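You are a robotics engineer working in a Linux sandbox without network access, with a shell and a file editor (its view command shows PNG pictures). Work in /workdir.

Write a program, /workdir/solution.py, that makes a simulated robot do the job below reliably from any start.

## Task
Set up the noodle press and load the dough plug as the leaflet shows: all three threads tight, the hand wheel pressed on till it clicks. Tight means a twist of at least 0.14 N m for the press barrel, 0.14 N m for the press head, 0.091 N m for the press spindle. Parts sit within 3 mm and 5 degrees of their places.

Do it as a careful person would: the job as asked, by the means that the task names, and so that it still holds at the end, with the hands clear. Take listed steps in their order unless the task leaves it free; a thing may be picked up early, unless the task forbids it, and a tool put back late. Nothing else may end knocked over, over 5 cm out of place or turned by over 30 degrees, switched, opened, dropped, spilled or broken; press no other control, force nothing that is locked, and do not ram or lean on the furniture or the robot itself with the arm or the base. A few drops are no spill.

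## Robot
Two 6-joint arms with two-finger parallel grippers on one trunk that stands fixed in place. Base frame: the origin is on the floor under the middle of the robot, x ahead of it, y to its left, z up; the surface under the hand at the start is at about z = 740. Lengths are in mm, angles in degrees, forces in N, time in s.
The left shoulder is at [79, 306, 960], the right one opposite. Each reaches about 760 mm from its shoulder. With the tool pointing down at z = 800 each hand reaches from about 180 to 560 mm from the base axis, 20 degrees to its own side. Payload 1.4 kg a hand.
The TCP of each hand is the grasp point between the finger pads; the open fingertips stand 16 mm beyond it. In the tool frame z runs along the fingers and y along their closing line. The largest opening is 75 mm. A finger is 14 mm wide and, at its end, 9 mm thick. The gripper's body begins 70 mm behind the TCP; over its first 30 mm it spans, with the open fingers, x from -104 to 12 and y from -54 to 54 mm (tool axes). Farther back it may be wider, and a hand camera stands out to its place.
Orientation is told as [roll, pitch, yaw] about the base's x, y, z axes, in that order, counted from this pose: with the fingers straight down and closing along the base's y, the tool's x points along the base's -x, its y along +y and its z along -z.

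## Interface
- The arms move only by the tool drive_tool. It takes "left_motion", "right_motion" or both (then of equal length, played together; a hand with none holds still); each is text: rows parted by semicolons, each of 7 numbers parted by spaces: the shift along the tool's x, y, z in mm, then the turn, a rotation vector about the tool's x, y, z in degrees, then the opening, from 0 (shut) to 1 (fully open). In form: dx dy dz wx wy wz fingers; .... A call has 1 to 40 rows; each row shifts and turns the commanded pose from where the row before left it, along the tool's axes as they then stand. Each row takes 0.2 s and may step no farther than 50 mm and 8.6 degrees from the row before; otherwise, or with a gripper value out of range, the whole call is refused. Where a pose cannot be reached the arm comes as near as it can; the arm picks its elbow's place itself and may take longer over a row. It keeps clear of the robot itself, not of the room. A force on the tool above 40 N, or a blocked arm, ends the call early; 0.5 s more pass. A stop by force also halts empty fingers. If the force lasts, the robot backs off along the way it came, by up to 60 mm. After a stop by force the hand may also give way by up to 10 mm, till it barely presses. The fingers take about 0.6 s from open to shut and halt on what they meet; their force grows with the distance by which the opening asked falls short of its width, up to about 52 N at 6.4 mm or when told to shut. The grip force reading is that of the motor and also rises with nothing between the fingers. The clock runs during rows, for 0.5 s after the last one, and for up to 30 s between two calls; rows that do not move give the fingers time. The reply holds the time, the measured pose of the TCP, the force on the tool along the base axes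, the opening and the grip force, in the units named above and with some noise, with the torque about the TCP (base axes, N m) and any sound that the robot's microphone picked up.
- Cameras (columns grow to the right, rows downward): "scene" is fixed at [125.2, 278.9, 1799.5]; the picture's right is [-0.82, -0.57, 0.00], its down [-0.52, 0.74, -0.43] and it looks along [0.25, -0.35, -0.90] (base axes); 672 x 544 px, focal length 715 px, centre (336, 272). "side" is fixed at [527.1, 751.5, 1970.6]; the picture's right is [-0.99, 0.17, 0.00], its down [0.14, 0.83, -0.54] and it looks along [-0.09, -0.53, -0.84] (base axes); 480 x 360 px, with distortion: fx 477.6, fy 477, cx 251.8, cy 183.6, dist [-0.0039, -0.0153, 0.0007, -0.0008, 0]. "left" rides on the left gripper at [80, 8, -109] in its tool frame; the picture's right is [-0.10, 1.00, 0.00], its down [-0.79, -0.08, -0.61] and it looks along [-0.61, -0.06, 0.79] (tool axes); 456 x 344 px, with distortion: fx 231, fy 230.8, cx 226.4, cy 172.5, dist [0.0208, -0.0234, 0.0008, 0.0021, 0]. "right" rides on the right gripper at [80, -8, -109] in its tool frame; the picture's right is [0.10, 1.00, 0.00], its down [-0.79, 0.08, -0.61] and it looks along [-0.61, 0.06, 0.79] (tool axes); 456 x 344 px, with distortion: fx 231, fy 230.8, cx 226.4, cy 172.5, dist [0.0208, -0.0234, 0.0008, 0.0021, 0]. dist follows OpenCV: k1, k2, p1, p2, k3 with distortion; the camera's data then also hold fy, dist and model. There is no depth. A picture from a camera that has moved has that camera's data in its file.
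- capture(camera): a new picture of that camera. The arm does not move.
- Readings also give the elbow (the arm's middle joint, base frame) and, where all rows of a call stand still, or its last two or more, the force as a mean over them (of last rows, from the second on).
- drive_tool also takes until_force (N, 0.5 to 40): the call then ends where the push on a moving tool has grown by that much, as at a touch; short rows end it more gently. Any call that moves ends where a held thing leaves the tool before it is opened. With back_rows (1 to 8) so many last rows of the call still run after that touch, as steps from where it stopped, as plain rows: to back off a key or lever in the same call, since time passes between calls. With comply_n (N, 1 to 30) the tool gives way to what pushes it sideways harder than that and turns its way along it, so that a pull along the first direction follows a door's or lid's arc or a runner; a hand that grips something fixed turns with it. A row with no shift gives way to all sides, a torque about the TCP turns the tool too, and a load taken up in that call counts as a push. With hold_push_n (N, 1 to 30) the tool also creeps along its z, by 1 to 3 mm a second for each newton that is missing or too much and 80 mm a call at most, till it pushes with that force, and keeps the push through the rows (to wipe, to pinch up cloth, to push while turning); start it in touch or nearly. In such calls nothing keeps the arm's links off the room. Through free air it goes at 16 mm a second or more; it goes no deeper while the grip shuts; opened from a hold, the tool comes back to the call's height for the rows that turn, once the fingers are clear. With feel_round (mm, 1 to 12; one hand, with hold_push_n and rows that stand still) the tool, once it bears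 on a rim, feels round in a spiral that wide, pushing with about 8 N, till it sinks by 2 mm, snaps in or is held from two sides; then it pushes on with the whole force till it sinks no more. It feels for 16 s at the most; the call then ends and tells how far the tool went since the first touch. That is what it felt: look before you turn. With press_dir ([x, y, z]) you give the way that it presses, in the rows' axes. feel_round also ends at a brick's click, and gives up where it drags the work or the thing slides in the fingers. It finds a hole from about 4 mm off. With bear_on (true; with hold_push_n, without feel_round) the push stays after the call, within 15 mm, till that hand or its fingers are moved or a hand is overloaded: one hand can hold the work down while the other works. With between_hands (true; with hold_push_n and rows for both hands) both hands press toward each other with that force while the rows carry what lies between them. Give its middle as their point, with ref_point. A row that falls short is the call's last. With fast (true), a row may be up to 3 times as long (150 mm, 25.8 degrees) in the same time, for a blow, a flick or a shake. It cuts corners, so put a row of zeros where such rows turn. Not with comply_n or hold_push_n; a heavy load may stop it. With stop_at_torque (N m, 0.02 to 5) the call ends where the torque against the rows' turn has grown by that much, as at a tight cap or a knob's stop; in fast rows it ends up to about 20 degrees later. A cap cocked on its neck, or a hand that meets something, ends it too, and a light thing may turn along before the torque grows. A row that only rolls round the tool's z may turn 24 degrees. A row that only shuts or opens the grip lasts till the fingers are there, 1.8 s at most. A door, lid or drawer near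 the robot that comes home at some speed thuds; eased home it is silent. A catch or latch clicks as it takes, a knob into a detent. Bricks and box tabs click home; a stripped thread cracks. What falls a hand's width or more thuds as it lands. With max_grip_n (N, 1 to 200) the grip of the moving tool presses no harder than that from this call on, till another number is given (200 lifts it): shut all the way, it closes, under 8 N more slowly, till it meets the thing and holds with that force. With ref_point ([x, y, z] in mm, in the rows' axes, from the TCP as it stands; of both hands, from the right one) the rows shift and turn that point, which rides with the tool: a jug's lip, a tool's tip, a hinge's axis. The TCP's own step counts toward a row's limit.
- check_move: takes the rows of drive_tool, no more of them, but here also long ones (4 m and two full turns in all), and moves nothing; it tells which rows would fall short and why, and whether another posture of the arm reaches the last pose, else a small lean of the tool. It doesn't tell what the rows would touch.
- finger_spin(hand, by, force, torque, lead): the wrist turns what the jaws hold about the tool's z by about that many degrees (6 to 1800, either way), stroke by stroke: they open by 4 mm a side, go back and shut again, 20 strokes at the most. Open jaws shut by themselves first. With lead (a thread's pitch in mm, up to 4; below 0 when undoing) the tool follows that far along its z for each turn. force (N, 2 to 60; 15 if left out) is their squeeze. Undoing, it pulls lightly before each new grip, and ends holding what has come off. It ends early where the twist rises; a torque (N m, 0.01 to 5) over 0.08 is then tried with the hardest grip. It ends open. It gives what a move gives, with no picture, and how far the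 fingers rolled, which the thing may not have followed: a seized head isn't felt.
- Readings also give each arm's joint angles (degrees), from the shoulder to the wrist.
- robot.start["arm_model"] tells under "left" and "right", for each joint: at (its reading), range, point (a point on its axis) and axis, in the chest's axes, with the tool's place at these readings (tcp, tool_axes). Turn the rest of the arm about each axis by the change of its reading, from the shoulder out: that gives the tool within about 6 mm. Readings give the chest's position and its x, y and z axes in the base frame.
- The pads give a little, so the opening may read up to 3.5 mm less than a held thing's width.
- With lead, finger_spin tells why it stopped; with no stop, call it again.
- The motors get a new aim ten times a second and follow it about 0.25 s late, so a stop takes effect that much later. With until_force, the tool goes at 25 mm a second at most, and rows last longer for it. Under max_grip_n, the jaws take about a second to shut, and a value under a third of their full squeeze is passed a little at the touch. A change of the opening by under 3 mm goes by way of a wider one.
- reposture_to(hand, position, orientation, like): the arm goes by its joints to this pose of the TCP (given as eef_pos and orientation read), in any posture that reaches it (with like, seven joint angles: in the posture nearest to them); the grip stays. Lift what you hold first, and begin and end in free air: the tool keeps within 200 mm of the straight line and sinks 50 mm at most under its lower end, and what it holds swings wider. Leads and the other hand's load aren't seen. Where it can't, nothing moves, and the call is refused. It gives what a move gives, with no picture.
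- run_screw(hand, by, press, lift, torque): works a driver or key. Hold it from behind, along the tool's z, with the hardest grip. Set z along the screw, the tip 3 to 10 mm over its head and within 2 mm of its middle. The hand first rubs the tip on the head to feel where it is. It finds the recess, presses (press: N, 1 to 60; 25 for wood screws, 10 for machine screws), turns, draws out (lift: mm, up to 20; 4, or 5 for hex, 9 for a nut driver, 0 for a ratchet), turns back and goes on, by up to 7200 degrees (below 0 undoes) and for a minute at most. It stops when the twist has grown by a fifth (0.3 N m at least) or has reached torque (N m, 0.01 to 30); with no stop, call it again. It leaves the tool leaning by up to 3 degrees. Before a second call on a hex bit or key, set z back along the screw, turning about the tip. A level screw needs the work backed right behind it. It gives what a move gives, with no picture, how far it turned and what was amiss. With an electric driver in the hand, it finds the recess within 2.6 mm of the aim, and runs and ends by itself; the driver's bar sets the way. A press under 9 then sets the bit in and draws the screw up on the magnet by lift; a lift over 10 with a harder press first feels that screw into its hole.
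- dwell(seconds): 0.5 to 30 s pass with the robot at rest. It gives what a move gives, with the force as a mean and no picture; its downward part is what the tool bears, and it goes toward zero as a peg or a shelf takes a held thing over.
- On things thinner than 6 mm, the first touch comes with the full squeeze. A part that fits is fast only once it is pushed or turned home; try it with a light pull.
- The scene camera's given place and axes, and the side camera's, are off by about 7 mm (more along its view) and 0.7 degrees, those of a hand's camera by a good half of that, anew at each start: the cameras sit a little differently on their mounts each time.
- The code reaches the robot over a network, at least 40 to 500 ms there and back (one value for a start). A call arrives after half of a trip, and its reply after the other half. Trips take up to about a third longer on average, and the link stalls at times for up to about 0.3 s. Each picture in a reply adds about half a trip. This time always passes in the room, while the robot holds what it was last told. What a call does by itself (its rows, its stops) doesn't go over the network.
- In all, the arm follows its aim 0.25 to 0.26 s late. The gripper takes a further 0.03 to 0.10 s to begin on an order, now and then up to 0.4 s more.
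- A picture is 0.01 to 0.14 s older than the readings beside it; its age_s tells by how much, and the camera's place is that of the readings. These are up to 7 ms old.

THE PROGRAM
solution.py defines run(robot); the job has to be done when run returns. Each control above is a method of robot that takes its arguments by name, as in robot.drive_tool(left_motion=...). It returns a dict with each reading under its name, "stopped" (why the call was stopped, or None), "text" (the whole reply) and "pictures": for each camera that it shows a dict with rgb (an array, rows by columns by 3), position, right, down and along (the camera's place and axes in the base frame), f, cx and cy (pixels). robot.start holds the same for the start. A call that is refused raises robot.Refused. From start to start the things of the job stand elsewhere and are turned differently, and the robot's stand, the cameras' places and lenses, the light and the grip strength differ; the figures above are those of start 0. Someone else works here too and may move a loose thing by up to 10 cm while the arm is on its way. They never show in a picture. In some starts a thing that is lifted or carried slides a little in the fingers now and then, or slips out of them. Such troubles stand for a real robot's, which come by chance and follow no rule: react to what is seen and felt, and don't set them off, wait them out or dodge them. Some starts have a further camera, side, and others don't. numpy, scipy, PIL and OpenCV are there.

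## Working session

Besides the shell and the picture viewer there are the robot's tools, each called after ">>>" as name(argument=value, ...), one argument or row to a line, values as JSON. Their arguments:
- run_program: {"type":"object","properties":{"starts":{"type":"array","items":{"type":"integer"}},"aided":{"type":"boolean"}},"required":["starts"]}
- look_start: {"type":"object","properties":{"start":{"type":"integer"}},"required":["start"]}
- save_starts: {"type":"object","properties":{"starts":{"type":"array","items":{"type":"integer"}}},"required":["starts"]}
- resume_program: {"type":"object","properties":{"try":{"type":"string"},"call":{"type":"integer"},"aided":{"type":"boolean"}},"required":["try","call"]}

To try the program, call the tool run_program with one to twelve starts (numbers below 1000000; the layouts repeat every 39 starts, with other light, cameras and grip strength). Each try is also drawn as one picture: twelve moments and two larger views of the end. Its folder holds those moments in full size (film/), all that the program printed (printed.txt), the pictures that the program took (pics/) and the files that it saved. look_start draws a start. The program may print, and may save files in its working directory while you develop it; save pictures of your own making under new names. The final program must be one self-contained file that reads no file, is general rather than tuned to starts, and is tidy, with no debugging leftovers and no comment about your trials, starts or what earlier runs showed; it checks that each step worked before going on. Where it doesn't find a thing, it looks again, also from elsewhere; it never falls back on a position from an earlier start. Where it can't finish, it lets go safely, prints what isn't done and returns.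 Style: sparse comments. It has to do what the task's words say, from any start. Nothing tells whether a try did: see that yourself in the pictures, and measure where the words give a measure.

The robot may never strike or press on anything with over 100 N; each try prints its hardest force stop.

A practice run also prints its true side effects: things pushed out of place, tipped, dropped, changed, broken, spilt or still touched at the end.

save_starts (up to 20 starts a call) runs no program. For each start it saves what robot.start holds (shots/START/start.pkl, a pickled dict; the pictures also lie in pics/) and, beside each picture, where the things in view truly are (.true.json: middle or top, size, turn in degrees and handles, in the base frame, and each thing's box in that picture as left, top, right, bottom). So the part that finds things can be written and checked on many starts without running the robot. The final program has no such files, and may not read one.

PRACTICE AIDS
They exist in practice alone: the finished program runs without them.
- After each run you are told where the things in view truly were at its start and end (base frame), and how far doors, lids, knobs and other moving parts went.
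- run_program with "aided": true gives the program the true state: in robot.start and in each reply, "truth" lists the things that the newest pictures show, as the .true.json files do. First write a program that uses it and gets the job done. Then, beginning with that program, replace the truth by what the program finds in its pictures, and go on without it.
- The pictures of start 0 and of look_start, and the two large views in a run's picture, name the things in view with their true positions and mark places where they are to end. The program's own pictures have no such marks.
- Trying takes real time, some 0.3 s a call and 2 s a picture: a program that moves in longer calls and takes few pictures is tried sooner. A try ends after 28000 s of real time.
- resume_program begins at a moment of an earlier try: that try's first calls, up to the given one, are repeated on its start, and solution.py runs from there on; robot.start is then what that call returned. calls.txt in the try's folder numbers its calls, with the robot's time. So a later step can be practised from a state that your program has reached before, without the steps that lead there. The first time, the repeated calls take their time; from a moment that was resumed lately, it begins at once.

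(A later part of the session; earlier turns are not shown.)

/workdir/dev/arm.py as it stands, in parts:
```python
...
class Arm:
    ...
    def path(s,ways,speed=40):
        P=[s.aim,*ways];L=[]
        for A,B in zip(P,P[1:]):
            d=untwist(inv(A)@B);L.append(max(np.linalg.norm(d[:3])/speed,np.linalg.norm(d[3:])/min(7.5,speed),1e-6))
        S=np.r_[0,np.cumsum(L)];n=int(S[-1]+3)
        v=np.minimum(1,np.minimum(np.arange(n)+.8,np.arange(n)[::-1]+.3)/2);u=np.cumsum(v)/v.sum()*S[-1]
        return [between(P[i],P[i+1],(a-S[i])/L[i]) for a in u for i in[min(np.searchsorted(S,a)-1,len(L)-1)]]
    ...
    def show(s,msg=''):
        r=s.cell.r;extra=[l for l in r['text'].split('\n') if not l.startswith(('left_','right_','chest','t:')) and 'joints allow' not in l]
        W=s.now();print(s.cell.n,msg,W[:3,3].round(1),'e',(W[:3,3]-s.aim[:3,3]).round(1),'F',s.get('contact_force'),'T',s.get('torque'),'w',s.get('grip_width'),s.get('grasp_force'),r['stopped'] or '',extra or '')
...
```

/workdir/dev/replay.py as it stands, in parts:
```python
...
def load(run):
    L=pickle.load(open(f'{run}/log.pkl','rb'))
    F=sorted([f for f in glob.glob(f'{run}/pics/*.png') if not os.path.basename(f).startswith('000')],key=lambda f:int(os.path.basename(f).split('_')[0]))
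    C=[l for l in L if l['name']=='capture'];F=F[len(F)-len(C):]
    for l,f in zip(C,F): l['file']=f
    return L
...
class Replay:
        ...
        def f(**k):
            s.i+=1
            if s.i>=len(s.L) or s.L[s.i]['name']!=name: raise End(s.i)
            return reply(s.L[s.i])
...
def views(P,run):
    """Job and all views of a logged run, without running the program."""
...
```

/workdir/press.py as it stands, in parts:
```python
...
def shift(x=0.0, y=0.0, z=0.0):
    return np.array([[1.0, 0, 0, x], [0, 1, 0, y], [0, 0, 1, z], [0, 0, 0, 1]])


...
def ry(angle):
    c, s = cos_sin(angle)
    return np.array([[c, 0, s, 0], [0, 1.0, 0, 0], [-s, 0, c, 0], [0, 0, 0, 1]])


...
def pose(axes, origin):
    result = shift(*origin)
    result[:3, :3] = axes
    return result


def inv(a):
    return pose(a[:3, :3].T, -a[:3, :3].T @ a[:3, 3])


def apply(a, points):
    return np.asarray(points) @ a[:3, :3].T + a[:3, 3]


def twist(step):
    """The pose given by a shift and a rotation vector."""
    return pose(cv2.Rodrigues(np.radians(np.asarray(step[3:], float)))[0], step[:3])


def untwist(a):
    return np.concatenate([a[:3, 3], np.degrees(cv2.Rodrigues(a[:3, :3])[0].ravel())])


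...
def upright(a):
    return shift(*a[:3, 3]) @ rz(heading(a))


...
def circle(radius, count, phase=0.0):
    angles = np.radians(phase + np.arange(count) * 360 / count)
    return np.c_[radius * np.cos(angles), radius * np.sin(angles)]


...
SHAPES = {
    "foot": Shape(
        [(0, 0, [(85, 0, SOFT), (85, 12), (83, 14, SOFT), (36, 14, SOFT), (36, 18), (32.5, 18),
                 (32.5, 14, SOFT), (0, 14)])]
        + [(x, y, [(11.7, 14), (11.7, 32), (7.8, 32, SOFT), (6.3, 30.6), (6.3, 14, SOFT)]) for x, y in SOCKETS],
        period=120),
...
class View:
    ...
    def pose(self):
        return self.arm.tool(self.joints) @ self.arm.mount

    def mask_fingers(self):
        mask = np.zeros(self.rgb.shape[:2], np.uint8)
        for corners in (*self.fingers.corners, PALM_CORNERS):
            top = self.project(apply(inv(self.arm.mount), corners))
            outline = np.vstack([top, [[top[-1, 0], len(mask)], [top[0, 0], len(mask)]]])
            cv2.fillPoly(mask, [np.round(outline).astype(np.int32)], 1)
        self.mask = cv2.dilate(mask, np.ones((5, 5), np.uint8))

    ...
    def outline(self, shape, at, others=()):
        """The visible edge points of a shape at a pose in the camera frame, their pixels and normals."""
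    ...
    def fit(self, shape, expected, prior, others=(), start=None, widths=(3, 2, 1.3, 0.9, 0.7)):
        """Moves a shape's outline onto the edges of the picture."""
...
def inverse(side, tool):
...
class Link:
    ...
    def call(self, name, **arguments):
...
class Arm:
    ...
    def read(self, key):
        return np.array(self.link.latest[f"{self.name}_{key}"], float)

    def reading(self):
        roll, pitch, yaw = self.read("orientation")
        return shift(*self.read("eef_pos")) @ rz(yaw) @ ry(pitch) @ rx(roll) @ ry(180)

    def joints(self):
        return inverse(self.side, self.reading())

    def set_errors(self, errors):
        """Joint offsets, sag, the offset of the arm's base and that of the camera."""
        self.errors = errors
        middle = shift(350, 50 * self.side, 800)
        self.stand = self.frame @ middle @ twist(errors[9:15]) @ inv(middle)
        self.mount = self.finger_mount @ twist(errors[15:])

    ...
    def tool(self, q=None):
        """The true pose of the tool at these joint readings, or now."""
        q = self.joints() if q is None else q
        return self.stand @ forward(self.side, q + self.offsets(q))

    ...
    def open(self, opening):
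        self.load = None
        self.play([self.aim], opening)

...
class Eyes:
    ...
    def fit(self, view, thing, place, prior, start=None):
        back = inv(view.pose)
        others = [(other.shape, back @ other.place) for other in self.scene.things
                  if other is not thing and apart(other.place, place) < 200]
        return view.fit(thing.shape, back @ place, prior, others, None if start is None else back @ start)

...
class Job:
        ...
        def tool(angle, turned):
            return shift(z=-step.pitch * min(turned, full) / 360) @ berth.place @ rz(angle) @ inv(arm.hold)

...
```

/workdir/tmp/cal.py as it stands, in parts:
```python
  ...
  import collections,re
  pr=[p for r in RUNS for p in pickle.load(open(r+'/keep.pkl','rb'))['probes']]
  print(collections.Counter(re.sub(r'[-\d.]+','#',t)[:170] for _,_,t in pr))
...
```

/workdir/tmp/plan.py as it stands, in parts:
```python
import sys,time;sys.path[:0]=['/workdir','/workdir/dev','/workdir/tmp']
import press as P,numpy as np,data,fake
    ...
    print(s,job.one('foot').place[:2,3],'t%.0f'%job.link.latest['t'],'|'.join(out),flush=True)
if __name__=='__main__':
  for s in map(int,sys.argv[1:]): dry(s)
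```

```bash
cd /workdir; cut -c1-220 runs/024_start3/trace.txt
```

```text
  35   57.5   calibrate right n12 [240 5 3 7 2 3 210 3 4 5 1 6] [0.0 0.7 0.5 1.2 1.6 -4.2 -0.5 -0.3 0.5 -0.0 0.2 3.5 -0.3 -0.9 -0.0 0.6 0.2 -0.4 0.0 0.0 -0.1]
  70  122.0   calibrate left n11 [6 2 6 4 4 8 6 7 1 133 4] [-0.0 0.8 0.4 -1.2 -0.9 -1.0 0.1 -0.1 0.6 0.0 0.1 3.3 0.3 -1.3 -0.0 0.0 0.6 -0.1 -0.1 -0.1 -0.1]
  70  122.0   prepare cpu55 leaflet [509.5 -25.0 740.0] y0 l0.0
      foot [290.2 -44.2 740.0] y58 l0.0 true[300 -40 740] t0 err[-9.8 -4.2 0.0]
      rack [450.0 164.9 740.0] y81 l0.0 true[458 169 740] t0 err[-8.0 -4.1 0.0]
      head [442.3 -134.3 740.0] y-0 l0.0 true[452 -129 740] t0 err[-9.7 -5.3 0.0]
      piston [346.3 -302.7 740.0] y-0 l0.0 true[356 -297 740] t0 err[-9.7 -5.7 0.0]
      die [438.3 21.5 740.0] y0 l0.0 true[448 25 740] t0 err[-9.7 -3.5 0.0]
      cradle [292.2 324.7 740.0] y110 l0.0 true[301 327 740] t0 err[-8.5 -2.8 0.0]
      dish [284.2 187.6 740.0] y0 l0.0 true[294 192 740] t0 err[-9.8 -4.4 0.0]
      saucer [252.6 -436.7 740.0] y0 l0.0 true[264 -430 740] t0 err[-11.4 -6.7 0.0]
      barrel [460.9 -357.2 740.0] y-0 l0.0 true[473 -350 740] t0 err[-12.1 -7.2 0.0]
      wheel [313.5 -183.1 740.0] y21 l0.0 true[324 -179 740] t0 err[-10.5 -4.1 0.0]
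      plug [371.4 -455.5 740.0] y0 l0.0 true[381 -448 740] t0 err[-9.6 -7.5 0.0]
      spindle [341.0 93.2 740.0] y0 l0.0 true[351 97 740] t0 err[-10.0 -3.8 0.0]
      leg [443.9 141.0 746.0] y81 l0.0 true[454 145 746] t0 err[-10.1 -4.0 0.0]
      leg [461.5 240.5 746.0] y81 l0.0 true[470 243 746] t0 err[-8.5 -2.5 0.0]
      leg [452.7 190.2 746.0] y81 l0.0 true[462 194 746] t0 err[-9.3 -3.8 0.0]
  70  122.0 fit_part ======== dish cpu55
  72  155.9   track dish True q0.87/164 [285.6 188.1 739.9] y-0 l0.4 true[294 192 740] t0 err[-8.4 -3.9 -0.1]
  72  155.9   track cradle True q0.73/248 best0.73 of 2 [292.4 325.5 739.9] y110 l0.3 true[301 327 740] t0 err[-8.2 -2.0 -0.1]
  72  155.9   track spindle True q0.78/41 [343.3 91.3 740.2] y0 l0.0 true[351 97 740] t0 err[-7.7 -5.7 0.2]
  77  160.9   track dish True q0.83/168 [285.5 187.4 739.6] y-0 l0.5 true[294 192 740] t0 err[-8.5 -4.6 -0.4]
  84  167.8 grab left tilt22 q[7 35 115 41 70 -24] left[0.4 0.0 0.6 -0.0 0.0 -0.2]
  86  170.7   shut 2.9 F[2 0 0] Mz-0.01 w2.9 z768.3
  88  173.3   load None q0.78/188 best0.78 of 28 d [-3.5 0.7 2.9 -1.5 5.0 -2.4] [281.2 188.3 778.7] y-3 l5.4 true[291 193 774] t5 err[-9.8 -4.7 4.7]
  88  173.3   grab True F[0 0 -2] Mz-0.01 w2.9 z804.7
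  90  179.3   load None q0.77/185 best0.78 of 28 d [0.1 1.1 0.7 0.6 -0.4 1.4] [290.8 -43.3 768.7] y-31 l0.9 true[300 -39 767] t1 err[-9.2 -4.3 1.7]
  90  179.3   track foot True q0.84/265 [289.9 -44.0 740.2] y58 l0.3 true[300 -40 740] t0 err[-10.1 -4.0 0.2]
  90  179.3   line_up (np.int64(270), None) q[44 55 67 61 72 -16] bias[0.0 0.0 0.0 0.0 0.0 0.0]
 100  194.1   feel_round r1.7 f2.5 F[1 -2 1] Mz-0.01 w2.9 z782.6 true[301 -41 754] t0 err[-9.5 -4.2 0.7] 
 100  194.1   sink True off[1.5 -1.2 0.6] F[1 -2 1] Mz-0.01 w2.9 z782.6 true[301 -41 754] t0 err[-9.5 -4.2 0.7]
 104  198.2   check q0.84/170 [2.7 -0.9 0.4 -0.5 -0.3 0.0] true[302 -42 754] t0 err[-12.1 -2.0 0.2]
 104  198.2 fit_part ======== leg cpu60
 106  202.5   track leg True q0.81/98 [444.8 142.4 746.1] y81 l0.1 true[454 145 746] t0 err[-9.2 -2.6 0.1]
 106  202.5   track rack True q0.84/207 [449.8 167.2 739.2] y81 l0.2 true[458 169 740] t0 err[-8.2 -1.8 -0.8]
 106  202.5   track die True q0.83/92 [439.6 21.7 738.8] y-0 l0.2 true[448 25 740] t0 err[-8.4 -3.3 -1.2]
 110  205.9   track leg True q0.82/98 [444.6 141.8 746.0] y81 l0.1 true[454 145 746] t0 err[-9.4 -3.2 0.0]
 117  213.1 grab left tilt10 q[21 42 85 45 92 13] left[0.9 -0.4 1.0 0.1 0.1 0.0]
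 119  215.5   shut 10.8 F[-1 -1 -0] Mz-0.02 w10.8 z816.1
 121  218.5   load None q0.84/76 d [-0.1 -0.3 -0.2 -1.3 0.0 0.0] [443.2 142.8 806.3] y81 l0.8 true[453 145 804] t1 err[-9.8 -2.2 2.3]
 121  218.5   grab True F[0 0 -1] Mz0.02 w10.8 z874.3
 123  222.0   load None q0.85/75 d [-0.0 -0.0 -0.3 0.2 0.1 0.0] [320.6 -102.8 782.7] y28 l0.3 true[332 -101 781] t1 err[-11.4 -1.8 1.7]
 123  222.0   track foot True q0.86/118 [289.6 -43.1 739.7] y58 l0.2 true[300 -40 740] t0 err[-10.4 -3.1 -0.3]
 123  222.0   line_up (np.int64(330), None) q[56 56 49 66 89 -5] bias[0.0 0.0 0.0 0.0 0.0 0.0]
 132  234.5   feel_round r1.7 f2.5 F[2 -2 0] Mz0.03 w10.8 z836.6 true[331 -99 766] t1 err[-11.1 -2.8 2.0] 
 135  242.1   feel_round r1.7 f2.5 F[-1 1 -1] Mz-0.01 w10.8 z826.0 true[331 -99 755] t1 err[-10.4 -2.4 2.4] 
 137  248.1   feel_round r1.7 f2.5 F[2 -2 1] Mz0.02 w10.8 z823.9 true[331 -99 754] t1 err[-10.7 -3.0 1.3] 
 138  252.5   feel_round r2.4 f3.5 F[1 -3 3] Mz-0.02 w10.8 z823.9 true[331 -99 754] t1 err[-10.6 -2.9 1.3] 
 139  256.9   feel_round r3.1 f4.5 F[1 -1 3] Mz0.00 w10.8 z823.7 true[331 -99 754] t1 err[-10.9 -2.9 1.1] 
 140  261.3   feel_round r3.8 f5.5 F[0 0 4] Mz-0.02 w10.8 z823.6 true[331 -99 754] t1 err[-10.9 -2.9 1.0] 
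 140  261.3   sink False off[-0.0 -0.4 1.3] F[0 0 4] Mz-0.02 w10.8 z823.6 true[331 -99 754] t1 err[-10.9 -2.9 1.0]
 147  269.6   load None q0.85/74 d [-0.0 -0.1 -0.1 0.0 0.1 0.0] [320.1 -100.9 780.7] y28 l0.1 true[330 -99 779] t1 err[-9.9 -1.9 1.7]
 147  269.6   track foot True q0.86/115 [290.3 -43.5 739.5] y58 l0.1 true[300 -40 740] t0 err[-9.7 -3.5 -0.5]
 147  269.6   line_up (np.int64(330), None) q[56 55 51 65 89 -5] bias[-0.1 -0.8 0.4 -0.3 0.0 -0.4]
 157  284.0   feel_round r1.7 f2.5 F[-0 1 -2] Mz0.03 w10.8 z827.7 true[331 -99 757] t2 err[-10.5 -2.4 1.9] 
 160  291.6   feel_round r1.7 f2.5 F[0 1 1] Mz0.00 w10.8 z823.9 true[331 -99 754] t1 err[-10.2 -3.2 1.2] 
 161  296.0   feel_round r2.4 f3.5 F[1 -2 3] Mz-0.03 w10.8 z823.8 true[331 -100 754] t1 err[-10.1 -2.1 1.1] 
 162  300.4   feel_round r3.1 f4.5 F[2 -2 5] Mz0.01 w10.8 z823.7 true[331 -100 754] t1 err[-10.8 -2.1 0.9] 
 163  304.8   feel_round r3.8 f5.5 F[2 -2 6] Mz-0.02 w10.8 z823.5 true[331 -99 754] t1 err[-10.7 -3.0 0.8] 
 163  304.8   sink False off[-1.0 -0.4 1.2] F[2 -2 6] Mz-0.02 w10.8 z823.5 true[331 -99 754] t1 err[-10.7 -3.0 0.8]
 169  312.4   load None q0.85/75 d [-0.0 -0.1 -0.1 0.1 -0.0 0.0] [321.6 -101.1 781.7] y27 l0.1 true[331 -99 780] t1 err[-9.4 -2.1 1.7]
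 169  312.4   track foot True q0.86/117 [291.0 -42.9 739.7] y58 l0.3 true[300 -40 740] t0 err[-9.0 -2.9 -0.3]
 169  312.4   line_up (np.int64(330), None) q[56 55 51 65 89 -6] bias[-0.3 -1.5 1.4 -0.6 0.2 -0.6]
 182  331.3   feel_round r1.7 f2.5 F[2 -2 3] Mz-0.01 w10.8 z824.1 true[332 -99 754] t1 err[-10.4 -2.5 1.2] 
 183  335.7   feel_round r2.4 f3.5 F[1 -2 4] Mz0.04 w10.8 z823.9 true[332 -99 754] t1 err[-10.7 -2.7 1.0] 
 184  340.1   feel_round r3.1 f4.5 F[2 -2 4] Mz0.03 w10.8 z823.7 true[332 -99 754] t1 err[-10.8 -2.6 0.9] 
 185  344.5   feel_round r3.8 f5.5 F[0 -2 5] Mz-0.02 w10.8 z823.6 true[331 -99 754] t1 err[-10.4 -2.7 0.7] 
 185  344.5   sink False off[-0.9 -0.6 1.1] F[0 -2 5] Mz-0.02 w10.8 z823.6 true[331 -99 754] t1 err[-10.4 -2.7 0.7]
 190  351.3   load None q0.84/74 d [-0.0 -0.0 -0.1 0.1 0.1 0.0] [320.8 -100.8 780.9] y28 l0.2 true[331 -99 779] t1 err[-10.2 -1.8 1.9]
 190  351.3   track foot True q0.84/116 [290.4 -43.4 739.7] y58 l0.2 true[300 -40 740] t0 err[-9.6 -3.4 -0.3]
 190  351.3   line_up (np.int64(330), None) q[56 55 51 66 89 -5] bias[-0.2 -0.7 0.1 0.1 0.2 -0.2]
 203  370.3   feel_round r1.7 f2.5 F[1 -1 2] Mz0.01 w10.8 z823.8 true[332 -99 754] t1 err[-10.6 -2.7 0.9] 
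 203  370.3   sink True off[0.5 -0.2 1.1] F[1 -1 2] Mz0.01 w10.8 z823.8 true[332 -99 754] t1 err[-10.6 -2.7 0.9]
 207  375.3   check q0.82/101 [-0.1 0.6 -0.7 0.0 -0.0 0.0] true[331 -98 754] t0 err[-9.7 -3.7 -0.3]
 207  375.3 fit_part ======== leg cpu63
 209  380.2   track leg True q0.83/98 [452.9 191.0 745.8] y81 l0.3 true[462 194 746] t0 err[-9.1 -3.0 -0.2]
 209  380.2   track rack True q0.85/222 [449.4 166.0 738.9] y81 l0.2 true[458 169 740] t0 err[-8.6 -3.0 -1.1]
 209  380.2   track die True q0.81/92 [439.0 20.2 738.4] y-0 l0.2 true[448 25 740] t0 err[-9.0 -4.8 -1.6]
 215  385.1   track leg True q0.84/98 [453.5 191.3 745.8] y81 l0.4 true[462 194 746] t0 err[-8.5 -2.7 -0.2]
 217  388.3 grab left tilt0 q[14 51 70 60 90 6] left[-0.4 -0.1 0.3 -0.1 -0.0 0.0]
 219  390.7   shut 10.7 F[2 0 1] Mz0.01 w10.7 z811.5
 221  393.7   load None q0.86/66 d [-0.3 -0.3 0.1 -0.4 0.0 0.0] [452.2 192.2 800.9] y81 l0.1 true[461 195 801] t0 err[-8.8 -2.8 -0.1]
 221  393.7   grab True F[-0 -0 -1] Mz0.02 w10.7 z867.2
 225  398.4   load None q0.89/67 d [0.2 0.5 0.3 0.3 -0.1 -0.0] [326.1 13.2 782.2] y47 l0.3 true[335 16 782] t0 err[-8.9 -2.8 0.2]
 225  398.4   track foot True q0.83/315 [290.9 -43.2 739.9] y58 l0.4 true[300 -40 740] t0 err[-9.1 -3.2 -0.1]
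 225  398.4   line_up (np.int64(350), None) q[45 43 75 63 90 3] bias[-0.2 -0.6 0.3 -0.1 0.4 -0.6]
 231  407.2   sink True off[0.6 -0.6 1.2] F[-0 0 0] Mz-0.01 w10.7 z821.1 true[336 16 755] t0 err[-9.4 -4.3 0.1]
 235  411.8   check q0.86/103 [-0.3 1.1 1.1 0.6 -0.1 0.0] true[336 16 754] t0 err[-10.1 -3.3 -0.1]
 235  411.8 fit_part ======== leg cpu64
 237  416.0   track leg True q0.80/98 [460.8 240.3 745.8] y81 l0.1 true[470 243 746] t0 err[-9.2 -2.7 -0.2]
 237  416.0   track rack True q0.86/235 [449.3 165.7 738.4] y81 l0.2 true[458 169 740] t0 err[-8.7 -3.3 -1.6]
 237  416.0   track die True q0.85/84 [438.7 20.1 738.4] y-0 l0.1 true[448 25 740] t0 err[-9.3 -4.9 -1.6]
 245  422.8   track leg True q0.78/96 [461.0 240.6 745.5] y81 l0.2 true[470 243 746] t0 err[-9.0 -2.4 -0.5]
 252  429.9 grab left tilt0 q[8 50 71 60 90 -0] left[-0.7 0.0 -0.7 -0.1 -0.1 0.0]
 254  432.5   shut 10.8 F[-2 0 -0] Mz0.03 w10.8 z813.5
 256  435.4   load None q0.84/65 d [-0.1 -0.3 -0.4 -0.6 -0.1 0.0] [461.8 240.5 807.2] y81 l0.8 true[471 243 805] t0 err[-9.2 -2.5 2.2]
 256  435.4   grab True F[1 -0 -1] Mz0.02 w10.8 z872.6
 262  444.3   load None q0.89/66 d [-0.0 0.4 -0.0 0.3 0.1 -0.0] [225.2 -39.7 782.3] y38 l0.1 true[235 -37 781] t1 err[-9.8 -2.7 1.3]
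 262  444.3   track foot True q0.86/246 [290.4 -43.1 740.4] y58 l0.2 true[300 -40 740] t0 err[-9.6 -3.1 0.4]
 262  444.3   line_up (np.int64(340), None) q[61 39 81 61 89 10] bias[-0.1 -1.0 1.0 -0.4 0.2 -0.2]
 272  458.8   feel_round r1.7 f2.5 F[0 -1 -1] Mz0.03 w10.8 z831.1 true[234 -37 764] t0 err[-9.8 -4.3 1.4] 
 275  466.4   feel_round r1.7 f2.5 F[1 -2 1] Mz-0.03 w10.8 z821.0 true[235 -38 754] t0 err[-10.2 -3.9 1.3] 
 275  466.4   sink True off[0.0 -1.1 0.9] F[1 -2 1] Mz-0.03 w10.8 z821.0 true[235 -38 754] t0 err[-10.2 -3.9 1.3]
 279  471.0   check q0.86/106 [-0.9 0.3 1.8 -0.0 0.4 0.0] true[235 -38 754] t0 err[-10.5 -2.4 0.4]
 279  471.0 fit_part ======== cradle cpu66
 281  476.4   track cradle True q0.81/524 [293.2 326.1 739.8] y110 l0.5 true[301 327 740] t0 err[-7.4 -1.4 -0.2]
 285  479.8   track cradle True q0.80/517 [293.4 326.3 739.8] y110 l0.4 true[301 327 740] t0 err[-7.2 -1.2 -0.2]
 287  482.5 grab left tilt0 q[-4 25 129 27 91 -13] left[-0.1 0.3 -0.5 -0.1 0.1 -0.2]
 289  484.7   shut 48.2 F[1 -0 1] Mz0.01 w48.2 z764.2
 291  487.3   load None q0.77/465 best0.77 of 10 d [0.1 0.1 -0.0 -0.1 0.7 -0.2] [291.6 326.3 778.1] y110 l0.5 true[300 328 778] t0 err[-8.1 -2.2 0.1]
 291  487.3   grab True F[0 0 -2] Mz0.00 w48.2 z802.5
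 299  497.3   load None q0.79/465 d [-0.0 0.1 0.1 -0.1 -0.2 0.1] [290.0 -43.1 854.8] y58 l0.3 true[300 -39 854] t1 err[-10.2 -4.2 0.8]
 299  497.3   track foot True q0.84/220 [289.3 -44.3 739.8] y58 l0.5 true[300 -40 740] t0 err[-10.7 -4.3 -0.2]
 299  497.3   line_up (np.int64(0), None) q[55 46 61 73 90 -6] bias[0.1 -0.8 1.1 -0.2 0.3 -0.0]
 309  509.1   sink True off[-0.3 1.0 0.5] F[1 -1 1] Mz0.01 w48.2 z853.7 true[299 -40 829] t0 err[-10.2 -3.5 0.2]
 313  513.3   check q0.82/509 [1.0 0.1 0.0 0.2 0.5 0.1] true[299 -40 829] t0 err[-10.0 -4.4 -0.2]
 313  513.3 fit_part ======== die cpu68
 315  517.9   track die True q0.87/90 [438.6 22.0 738.7] y0 l0.2 true[448 25 740] t0 err[-9.4 -3.0 -1.3]
 315  517.9   track foot True q0.77/211 [289.8 -44.2 738.5] y58 l0.2 true[300 -40 740] t0 err[-10.2 -4.2 -1.5]
 323  525.8   track die True q0.85/90 [438.5 20.7 738.7] y0 l0.4 true[448 25 740] t0 err[-9.5 -4.3 -1.3]
 330  532.8 grab left tilt0 q[38 72 40 68 90 -22] left[1.0 -0.5 0.5 0.2 0.2 -0.0]
 332  535.4   shut 40.9 F[-1 1 -1] Mz0.01 w40.9 z756.9
 334  538.0   load None q0.48/66 best0.88 of 10 d [2.2 -4.6 6.2 -23.2 -9.6 -0.3] [439.3 18.0 776.7] y2 l24.3 true[449 24 777] t0 err[-9.7 -6.0 -0.3]
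 334  538.0   grab True F[-1 2 -2] Mz-0.01 w40.9 z793.9
 338  544.7   load None q0.74/36 best0.86 of 10 d [-0.8 1.5 4.7 1.1 -0.8 -0.4] [290.0 -43.0 860.8] y-73 l1.5 true[298 -41 847] t24 err[-8.0 -2.0 13.8]
 338  544.7   track cradle True q0.82/205 [289.0 -43.7 829.9] y57 l0.5 true[299 -40 829] t0 err[-10.3 -3.7 0.9]
 341  547.3   load None q0.78/39 d [-0.1 0.5 1.4 -0.6 -0.5 0.0] [289.5 -43.2 858.7] y-73 l0.8 true[296 -43 844] t24 err[-6.5 -0.2 14.7]
 341  547.3   track cradle True q0.81/244 [290.5 -42.8 829.3] y58 l1.1 true[299 -40 829] t0 err[-8.8 -2.8 0.3]
 345  550.6   load None q0.83/39 d [-0.2 0.1 0.6 -0.2 -0.3 -0.0] [290.0 -42.6 856.4] y-73 l0.5 true[297 -42 840] t24 err[-7.0 -0.6 16.4]
 345  550.6   track cradle True q0.82/215 [289.6 -43.2 829.6] y57 l1.1 true[299 -40 829] t0 err[-9.7 -3.2 0.6]
 345  550.6   line_up (np.int64(230), None) q[69 48 68 74 113 -60] bias[0.2 -1.0 1.2 -0.2 1.3 -0.2]
 354  563.2   feel_round r1.7 f2.5 F[1 -3 8] Mz0.01 w40.9 z861.4 true[298 -41 837] t25 err[-8.0 -2.0 13.7] 
 355  567.6   feel_round r2.4 f3.5 F[-0 -2 10] Mz0.07 w40.9 z861.1 true[298 -42 837] t25 err[-7.7 -1.2 13.4] 
 356  572.1   feel_round r3.1 f4.5 F[1 1 9] Mz0.03 w40.9 z861.0 true[298 -42 837] t25 err[-7.9 -1.2 13.4] 
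 357  576.5   feel_round r3.8 f5.5 F[0 -2 10] Mz0.03 w40.9 z860.8 true[298 -42 837] t25 err[-7.8 -1.3 13.1] 
 357  576.5   sink False off[0.5 -0.0 9.6] F[0 -2 10] Mz0.03 w40.9 z860.8 true[298 -42 837] t25 err[-7.8 -1.3 13.1]
 358  578.9 line_up TROUBLE the die cannot be brought to its place
 358  578.9 fit_part TROUBLE the die cannot be brought to its place
```

View /workdir/runs/024_start3/film.png

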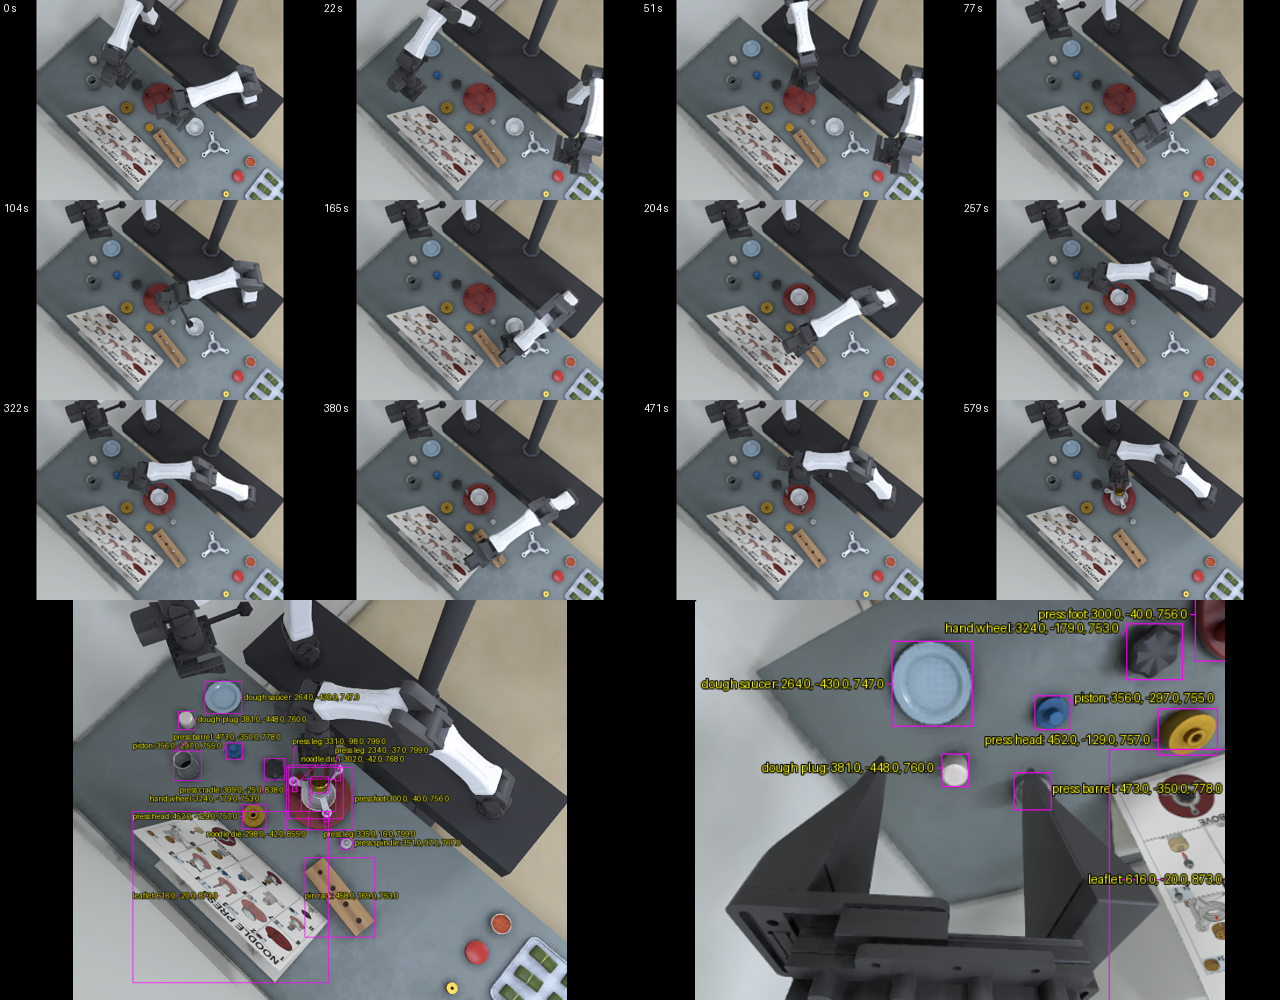

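```bash
cd /workdir; cat > dev/show.py <<'EOF'
"""python dev/show.py RUN call [call...] : pictures of those capture calls with the outlines the program fitted."""
import sys,pickle;sys.path[:0]=['/workdir','/workdir/dev']
import press as P,numpy as np,replay,cv2
def picture(run,n,L=None,K=None,zoom=3,crop=None):
    L=L or replay.load(run);K=K or pickle.load(open(run+'/keep.pkl','rb'))
    l=L[n];im=cv2.imread(l['file']);im=(255*(im/255)**.7).astype(np.uint8);im=cv2.resize(im,None,fx=zoom,fy=zoom,interpolation=cv2.INTER_CUBIC)
    pts=[]
    for kind,px,col in K.get('draw',{}).get(n,[]):
        for u,v in px: cv2.circle(im,(int((u+.5)*zoom),int((v+.5)*zoom)),1,col,-1)
        pts+=list(px)
    if crop is None and pts:
        c=(np.min(pts,0)+np.max(pts,0))/2;r=max(60,(np.max(pts,0)-np.min(pts,0)).max()/2+15);c=np.clip(c,r,None);crop=[int(x*zoom) for x in(c[0]-r,c[1]-r,c[0]+r,c[1]+r)]
        im=im[crop[1]:crop[3],crop[0]:crop[2]]
    im=cv2.resize(im,None,fx=440/max(im.shape),fy=440/max(im.shape),interpolation=cv2.INTER_AREA)
    out=np.zeros((440,440,3),np.uint8);out[:im.shape[0],:im.shape[1]]=im[:440,:440];cv2.putText(out,str(n),(5,18),0,.6,(0,255,255),2);return out
if __name__=='__main__':
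    run=sys.argv[1];L=replay.load(run);K=pickle.load(open(run+'/keep.pkl','rb'))
    ims=[picture(run,int(n),L,K) for n in sys.argv[2:]]
    while len(ims)%3 and len(ims)>3: ims.append(0*ims[0])
    cv2.imwrite('/workdir/tmp/m.png',np.vstack([np.hstack(ims[i:i+3]) for i in range(0,len(ims),3)]))
EOF
python - <<'EOF'
import sys;sys.path[:0]=['/workdir','/workdir/dev']
import replay,cv2,numpy as np
L=replay.load('runs/024_start3')
ims=[cv2.resize((255*(cv2.imread(L[n]['file'])/255)**.7).astype(np.uint8)[100:300,130:330],None,fx=2.2,fy=2.2,interpolation=cv2.INTER_CUBIC) for n in (323,334,338,88,121,291)]
cv2.imwrite('tmp/m.png',np.vstack([np.hstack(ims[:3]),np.hstack(ims[3:])]))
EOF
```

```text
(no output)
```

View /workdir/tmp/m.png

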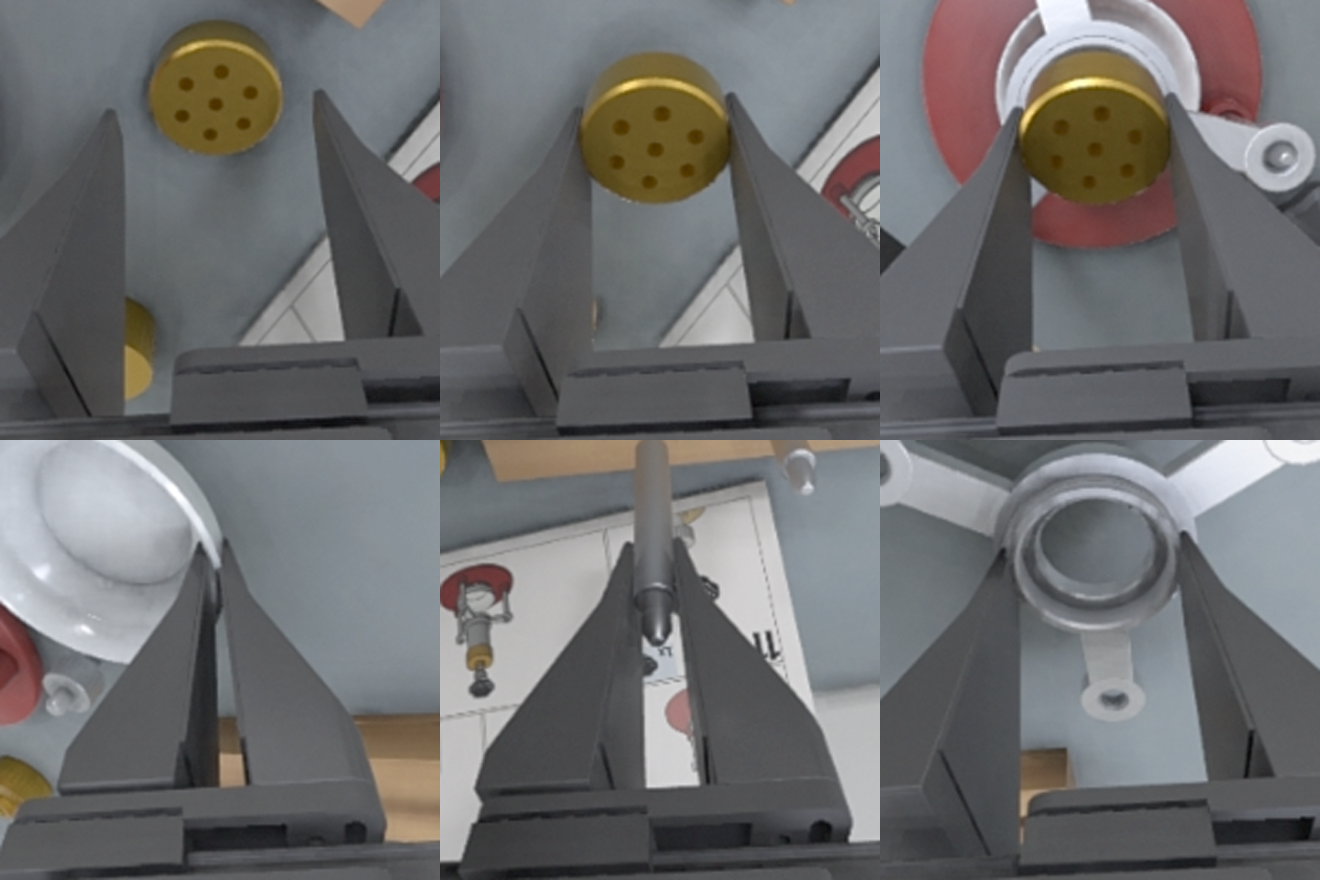

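```bash
cd /workdir; cat >> dev/replay.py <<'EOF'
def calibrated(P,run):
    """Job and views (by call number) with the calibration that the run found."""
    job,V=views(P,run);K=pickle.load(open(run+'/keep.pkl','rb'))
    for a in job.arms:
        a.finger_mount,e,a.frame,a.table_colour=K['cal'][a.name];a.set_errors(e)
    for v in V: v.mask_fingers()
    return job,{v.n:v for v in V},K
def drawn(v,items,zoom=4,size=440,box=None):
    im=cv2.resize((255*(v.rgb[:,:,::-1]/255)**.7).astype(np.uint8),None,fx=zoom,fy=zoom,interpolation=cv2.INTER_CUBIC);pts=[]
    for (shape,at),col in zip(items,[(0,0,255),(0,255,0),(255,0,0),(255,0,255),(0,255,255)]*9):
        px=v.outline(shape,at)[1];pts+=list(px)
        for u,w in px: cv2.circle(im,(int((u+.5)*zoom),int((w+.5)*zoom)),2,col,-1)
    if pts:
        c=(np.min(pts,0)+np.max(pts,0))/2;r=box or max(45,(np.max(pts,0)-np.min(pts,0)).max()/2+10);c=np.clip(c,r,None)
        im=im[int((c[1]-r)*zoom):int((c[1]+r)*zoom),int((c[0]-r)*zoom):int((c[0]+r)*zoom)]
    im=cv2.resize(im,None,fx=size/max(im.shape),fy=size/max(im.shape),interpolation=cv2.INTER_AREA)
    out=np.zeros((size,size,3),np.uint8);out[:im.shape[0],:im.shape[1]]=im[:size,:size];cv2.putText(out,str(v.n),(5,18),0,.6,(0,255,255),2);return out
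def sheet(ims,cols=3):
    ims=list(ims)
    while len(ims)%cols and len(ims)>cols: ims.append(0*ims[0])
    cv2.imwrite('/workdir/tmp/m.png',np.vstack([np.hstack(ims[i:i+cols]) for i in range(0,len(ims),cols)]))
EOF
rm dev/show.py; cat > tmp/t.py <<'EOF'
import sys;sys.path[:0]=['/workdir','/workdir/dev']
import press as P,numpy as np,replay
np.set_printoptions(suppress=True,precision=2,linewidth=200)
job,V,K=replay.calibrated(P,'runs/024_start3');a=job.arms[1];S=P.SHAPES['die']
L=replay.load('runs/024_start3');job.link.latest=L[330]['r'];tool=a.tool();print(tool[:3,3])
v=V[323];W=P.shift(438.5,20.7,740);f=v.fit(S,P.inv(v.pose)@W,P.STANDING);W=v.pose@f.pose;print(W[:3,3])
hold=P.inv(tool)@P.upright(W);print(P.untwist(hold@P.ry(180))[:3])
ims=[replay.drawn(v,[(S,f.pose)])]
hold=P.shift(y=-P.apply(hold,[0,0,14])[1])@hold
for n in(334,338):
  v=V[n];at=P.inv(a.mount)@hold;g=v.fit(S,at,P.IN_HAND);print(g.quality,P.untwist(P.inv(at)@g.pose));ims.append(replay.drawn(v,[(S,at),(S,g.pose)]))
replay.sheet(ims)
EOF
python tmp/t.py
```

```text
[439.4   20.03 762.17]
[438.42  20.9  739.12]
[ 1.31 -0.47 23.05]
0.5483234748470656 [ 0.26  0.05  0.85 -4.38 -1.79  0.04]
0.7009036516589544 [-0.33 -0.4   0.72 -4.88 -1.75  0.  ]
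```

View /workdir/tmp/m.png

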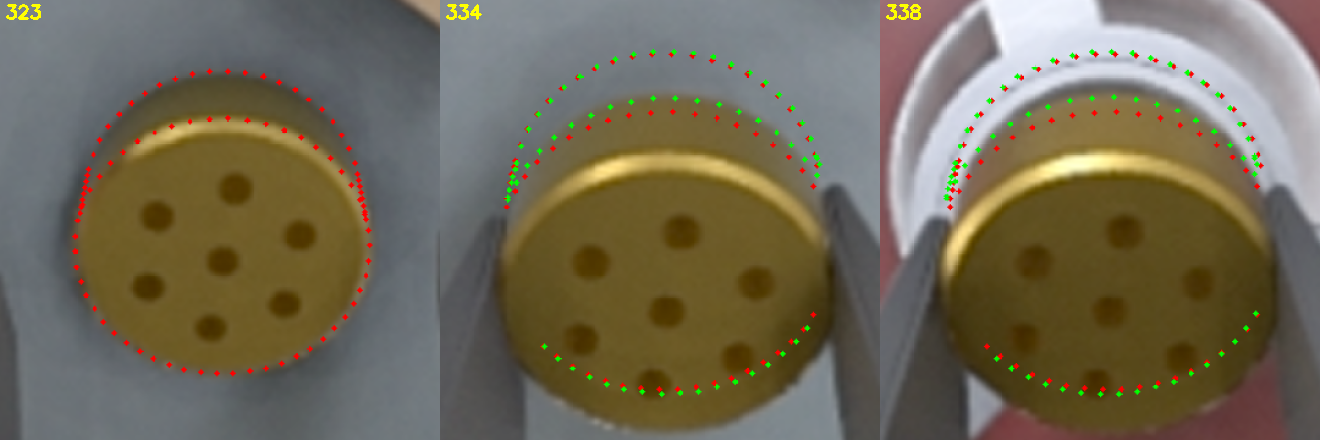

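```bash
cd /workdir; cat > tmp/t.py <<'EOF'
import sys;sys.path[:0]=['/workdir','/workdir/dev']
import press as P,numpy as np,replay
np.set_printoptions(suppress=True,precision=2,linewidth=200)
run=sys.argv[1];job,V,K=replay.calibrated(P,run);L=replay.load(run)
a=[a for a in job.arms if a.name==sys.argv[2]][0];cmd=a.command.copy();job.link.latest=L[0]['r'];cmd=a.reading()
R=[tuple(map(int,x.split('-'))) for x in sys.argv[3:]]
for n,l in enumerate(L):
    if l['name']!='drive_tool' or a.name+'_motion' not in l['k']: continue
    rows=[np.array(r.split(),float) for r in l['k'][a.name+'_motion'].split(';')]
    for r in rows: cmd=cmd@P.twist(r[:6])
    job.link.latest=l['r']
    if any(x<=n<=y for x,y in R):
        qc=P.inverse(a.side,cmd);print(n,l['r']['t'],len(rows),'cmd',a.tool(qc)[:3,3],'is',a.tool()[:3,3],'lag',qc-a.joints(),'F',a.read('contact_force'))
    if l['r']['stopped']: cmd=a.reading()
EOF
python tmp/t.py runs/024_start3 left 314-333 107-120 124-135
```

```text
107 204.4 5 cmd [443.27 142.66 860.04] is [443.55 141.51 863.6 ] lag [-0.02  0.44  0.11 -0.14  0.25 -0.12] F [-0.5  0.2 -0.2]
108 205.2 1 cmd [442.99 143.7  856.84] is [442.03 143.64 858.26] lag [ 0.01  0.35 -0.26 -0.03  0.14 -0.11] F [-3.   1.9  0.2]
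109 205.9 1 cmd [444.11 142.81 858.43] is [442.92 142.73 859.56] lag [-0.    0.25 -0.15 -0.17  0.13 -0.14] F [-2.  -0.3  0.3]
111 208.3 8 cmd [443.78 142.27 811.36] is [445.08 141.94 814.23] lag [ 0.11  0.1   0.53 -0.48  0.2  -0.03] F [ 0.9 -0.5  0.9]
112 209.1 1 cmd [441.97 142.38 810.26] is [442.51 142.16 811.12] lag [ 0.08 -0.07  0.34 -0.3   0.18 -0.08] F [-0.9 -0.4  1. ]
113 209.9 1 cmd [442.49 142.28 811.96] is [442.61 142.36 811.62] lag [ 0.09 -0.21  0.29 -0.27  0.16 -0.09] F [ 1.1 -0.4 -0.2]
114 210.7 1 cmd [442.91 142.01 813.2 ] is [442.31 141.95 811.91] lag [ 0.04 -0.39  0.36 -0.42  0.17 -0.16] F [-1.2  0.2 -0.5]
115 211.5 1 cmd [443.6  142.11 814.2 ] is [442.6  142.27 810.74] lag [ 0.03 -0.44 -0.08  0.12  0.1  -0.19] F [-2.1  1.1  0. ]
116 212.3 1 cmd [444.02 141.93 816.24] is [442.59 141.65 812.33] lag [-0.07 -0.41 -0.24  0.28  0.05 -0.2 ] F [-0.3  0.8 -1. ]
117 213.1 1 cmd [444.46 142.29 816.85] is [443.87 142.34 814.15] lag [-0.02 -0.34 -0.07  0.16 -0.02 -0.17] F [ 7.5 -2.2 -1.4]
118 214.5 1 cmd [444.46 142.29 816.85] is [443.66 142.82 816.36] lag [ 0.12 -0.03 -0.08 -0.11  0.17 -0.23] F [ 2.1 -1.2  0.2]
119 215.5 2 cmd [444.46 142.29 816.85] is [443.46 142.12 816.05] lag [ 0.02 -0.07 -0.08 -0.07  0.17 -0.23] F [-1.1 -1.  -0.2]
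120 218.5 12 cmd [443.85 142.53 879.91] is [442.55 142.66 874.33] lag [ 0.   -0.69 -0.16  0.1   0.08 -0.26] F [ 0.1  0.2 -1.1]
124 223.7 5 cmd [ 320.27 -101.73  842.31] is [ 320.46 -102.27  840.11] lag [ 0.05 -0.66  0.74 -0.35  0.14 -0.29] F [ 3.5 -3.9 -0.2]
125 224.5 1 cmd [ 320.08 -101.21  844.27] is [ 320.96 -101.56  839.84] lag [ 0.18 -1.02  0.89 -0.3   0.34 -0.17] F [ 0.5 -0.8 -0.8]
126 225.3 1 cmd [ 319.45 -101.34  846.48] is [ 319.63 -101.69  841.52] lag [ 0.04 -1.08  0.87 -0.35  0.1  -0.25] F [ 6.  -8.9 -0.2]
127 226.1 1 cmd [ 320.02 -101.36  847.19] is [ 319.44 -101.69  841.11] lag [-0.1  -1.28  1.   -0.5  -0.1  -0.34] F [ 2.3 -2.6 -1.1]
128 226.9 1 cmd [ 320.76 -101.38  848.27] is [ 319.4  -101.39  842.47] lag [-0.13 -0.8   0.17  0.01 -0.07 -0.43] F [ 5.8 -8.3 -0.8]
129 227.7 1 cmd [ 321.55 -101.69  848.14] is [ 320.11 -100.98  841.88] lag [-0.09 -0.42 -0.64  0.56 -0.04 -0.43] F [ 2.  -2.3 -0.8]
130 228.5 1 cmd [ 321.67 -102.34  848.53] is [ 319.29 -102.43  844.03] lag [-0.25 -0.22 -0.61  0.46 -0.12 -0.44] F [-6.1  9.2 -2.1]
131 230.1 5 cmd [ 321.72 -102.41  843.25] is [ 320.77 -103.78  843.77] lag [-0.17  0.12 -0.11  0.21 -0.05 -0.36] F [-0.1  0.1 -0.3]
132 234.5 19 cmd [319.78 -99.7  839.33] is [ 320.21 -102.41  836.57] lag [-0.15 -0.64  0.6   0.26 -0.09 -0.25] F [ 1.5 -2.2  0. ]
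133 236.1 5 cmd [ 321.79 -102.51  835.78] is [ 320.23 -103.02  833.19] lag [-0.18 -0.91  1.11 -0.88 -0.01 -0.17] F [ 1.4 -1.8  0.7]
134 237.7 5 cmd [ 321.82 -102.56  832.39] is [ 321.04 -102.7   832.3 ] lag [-0.07 -0.86  1.59 -1.41 -0.01 -0.16] F [-0.1 -0.7  0.4]
135 242.1 19 cmd [319.75 -99.66 827.87] is [ 320.82 -102.08  825.99] lag [-0.08 -0.66  0.82  0.04 -0.06 -0.07] F [-0.8  1.2 -0.6]
314 517.9 13 cmd [438.35  21.52 805.  ] is [439.13  19.9  809.7 ] lag [ 0.03  0.07  1.01 -0.68  0.32 -0.07] F [-2.9  1.9  0.3]
316 521.1 5 cmd [438.58  22.01 787.66] is [439.42  19.44 790.89] lag [-0.05 -0.16  1.14 -0.58  0.32 -0.15] F [0.2 0.2 0.1]
317 521.9 1 cmd [437.77  24.37 784.78] is [438.47  21.6  786.37] lag [-0.   -0.52  1.48 -0.69  0.52 -0.3 ] F [ 4.8 -4.4 -0.4]
318 522.6 1 cmd [437.86  24.75 785.95] is [438.67  22.9  786.17] lag [ 0.08 -0.79  1.66 -0.8   0.47 -0.4 ] F [-1.   0.8 -0.6]
319 523.4 1 cmd [437.77  23.97 787.28] is [439.35  21.75 789.18] lag [ 0.07 -1.03  2.53 -1.39  0.43 -0.19] F [-2.   1.9 -0.8]
320 524.2 1 cmd [437.01  24.25 785.92] is [437.06  23.03 784.58] lag [ 0.04 -0.66  1.02 -0.46  0.4  -0.15] F [ 9.4 -7.3 -1.6]
321 525.0 1 cmd [438.42  23.31 788.7 ] is [441.21  20.31 793.21] lag [ 0.05 -0.9   2.92 -1.55  0.35 -0.05] F [-3.6  3.6  0.8]
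322 525.8 1 cmd [436.77  24.28 784.63] is [437.18  23.25 783.07] lag [ 0.03 -0.79  1.21 -0.55  0.29  0.01] F [ 4.7 -1.4 -0.4]
324 527.8 6 cmd [436.41  23.16 758.76] is [439.17  20.7  764.51] lag [ 0.1  -0.07  1.59 -0.92  0.36  0.1 ] F [-0.6 -0.1  1.2]
325 528.6 1 cmd [435.82  23.11 756.22] is [437.44  20.76 759.12] lag [ 0.03 -0.57  1.88 -1.06  0.3  -0.27] F [ 7.7 -5.6 -0.5]
326 529.4 1 cmd [436.78  23.02 758.5 ] is [438.03  20.83 760.92] lag [-0.01 -0.96  2.49 -1.57  0.24 -0.17] F [ 2.1 -1.  -0.2]
327 530.2 1 cmd [437.16  22.9  759.18] is [437.22  22.18 758.18] lag [ 0.03 -0.52  0.82 -0.41  0.26 -0.13] F [ 2.8 -2.  -0.4]
328 531.2 1 cmd [438.35  21.5  762.33] is [439.67  19.59 765.29] lag [ 0.02 -0.21  1.17 -0.65  0.26 -0.13] F [ 8.  -5.1 -1. ]
329 532.0 1 cmd [437.27  22.49 759.09] is [439.19  20.19 764.16] lag [-0.   -0.18  1.61 -1.02  0.16 -0.14] F [-0.5  0.2  1.2]
330 532.8 1 cmd [436.61  22.94 756.87] is [439.4   20.03 762.17] lag [-0.02 -0.2   1.74 -0.91  0.1  -0.15] F [-0.7  0.1  1.7]
331 534.4 1 cmd [436.61  22.94 756.87] is [437.66  22.49 756.74] lag [ 0.1  -0.6   1.19 -0.62  0.16 -0.13] F [-9.6  6.7 -0.2]
332 535.4 2 cmd [436.61  22.94 756.87] is [437.55  21.99 756.95] lag [ 0.06 -0.51  1.06 -0.5   0.19 -0.17] F [-0.9  1.4 -0.8]
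333 538.0 10 cmd [437.22  22.47 798.77] is [437.67  21.32 793.87] lag [-0.02 -1.59  2.   -0.76  0.14 -0.16] F [-1.  2. -2.]
```

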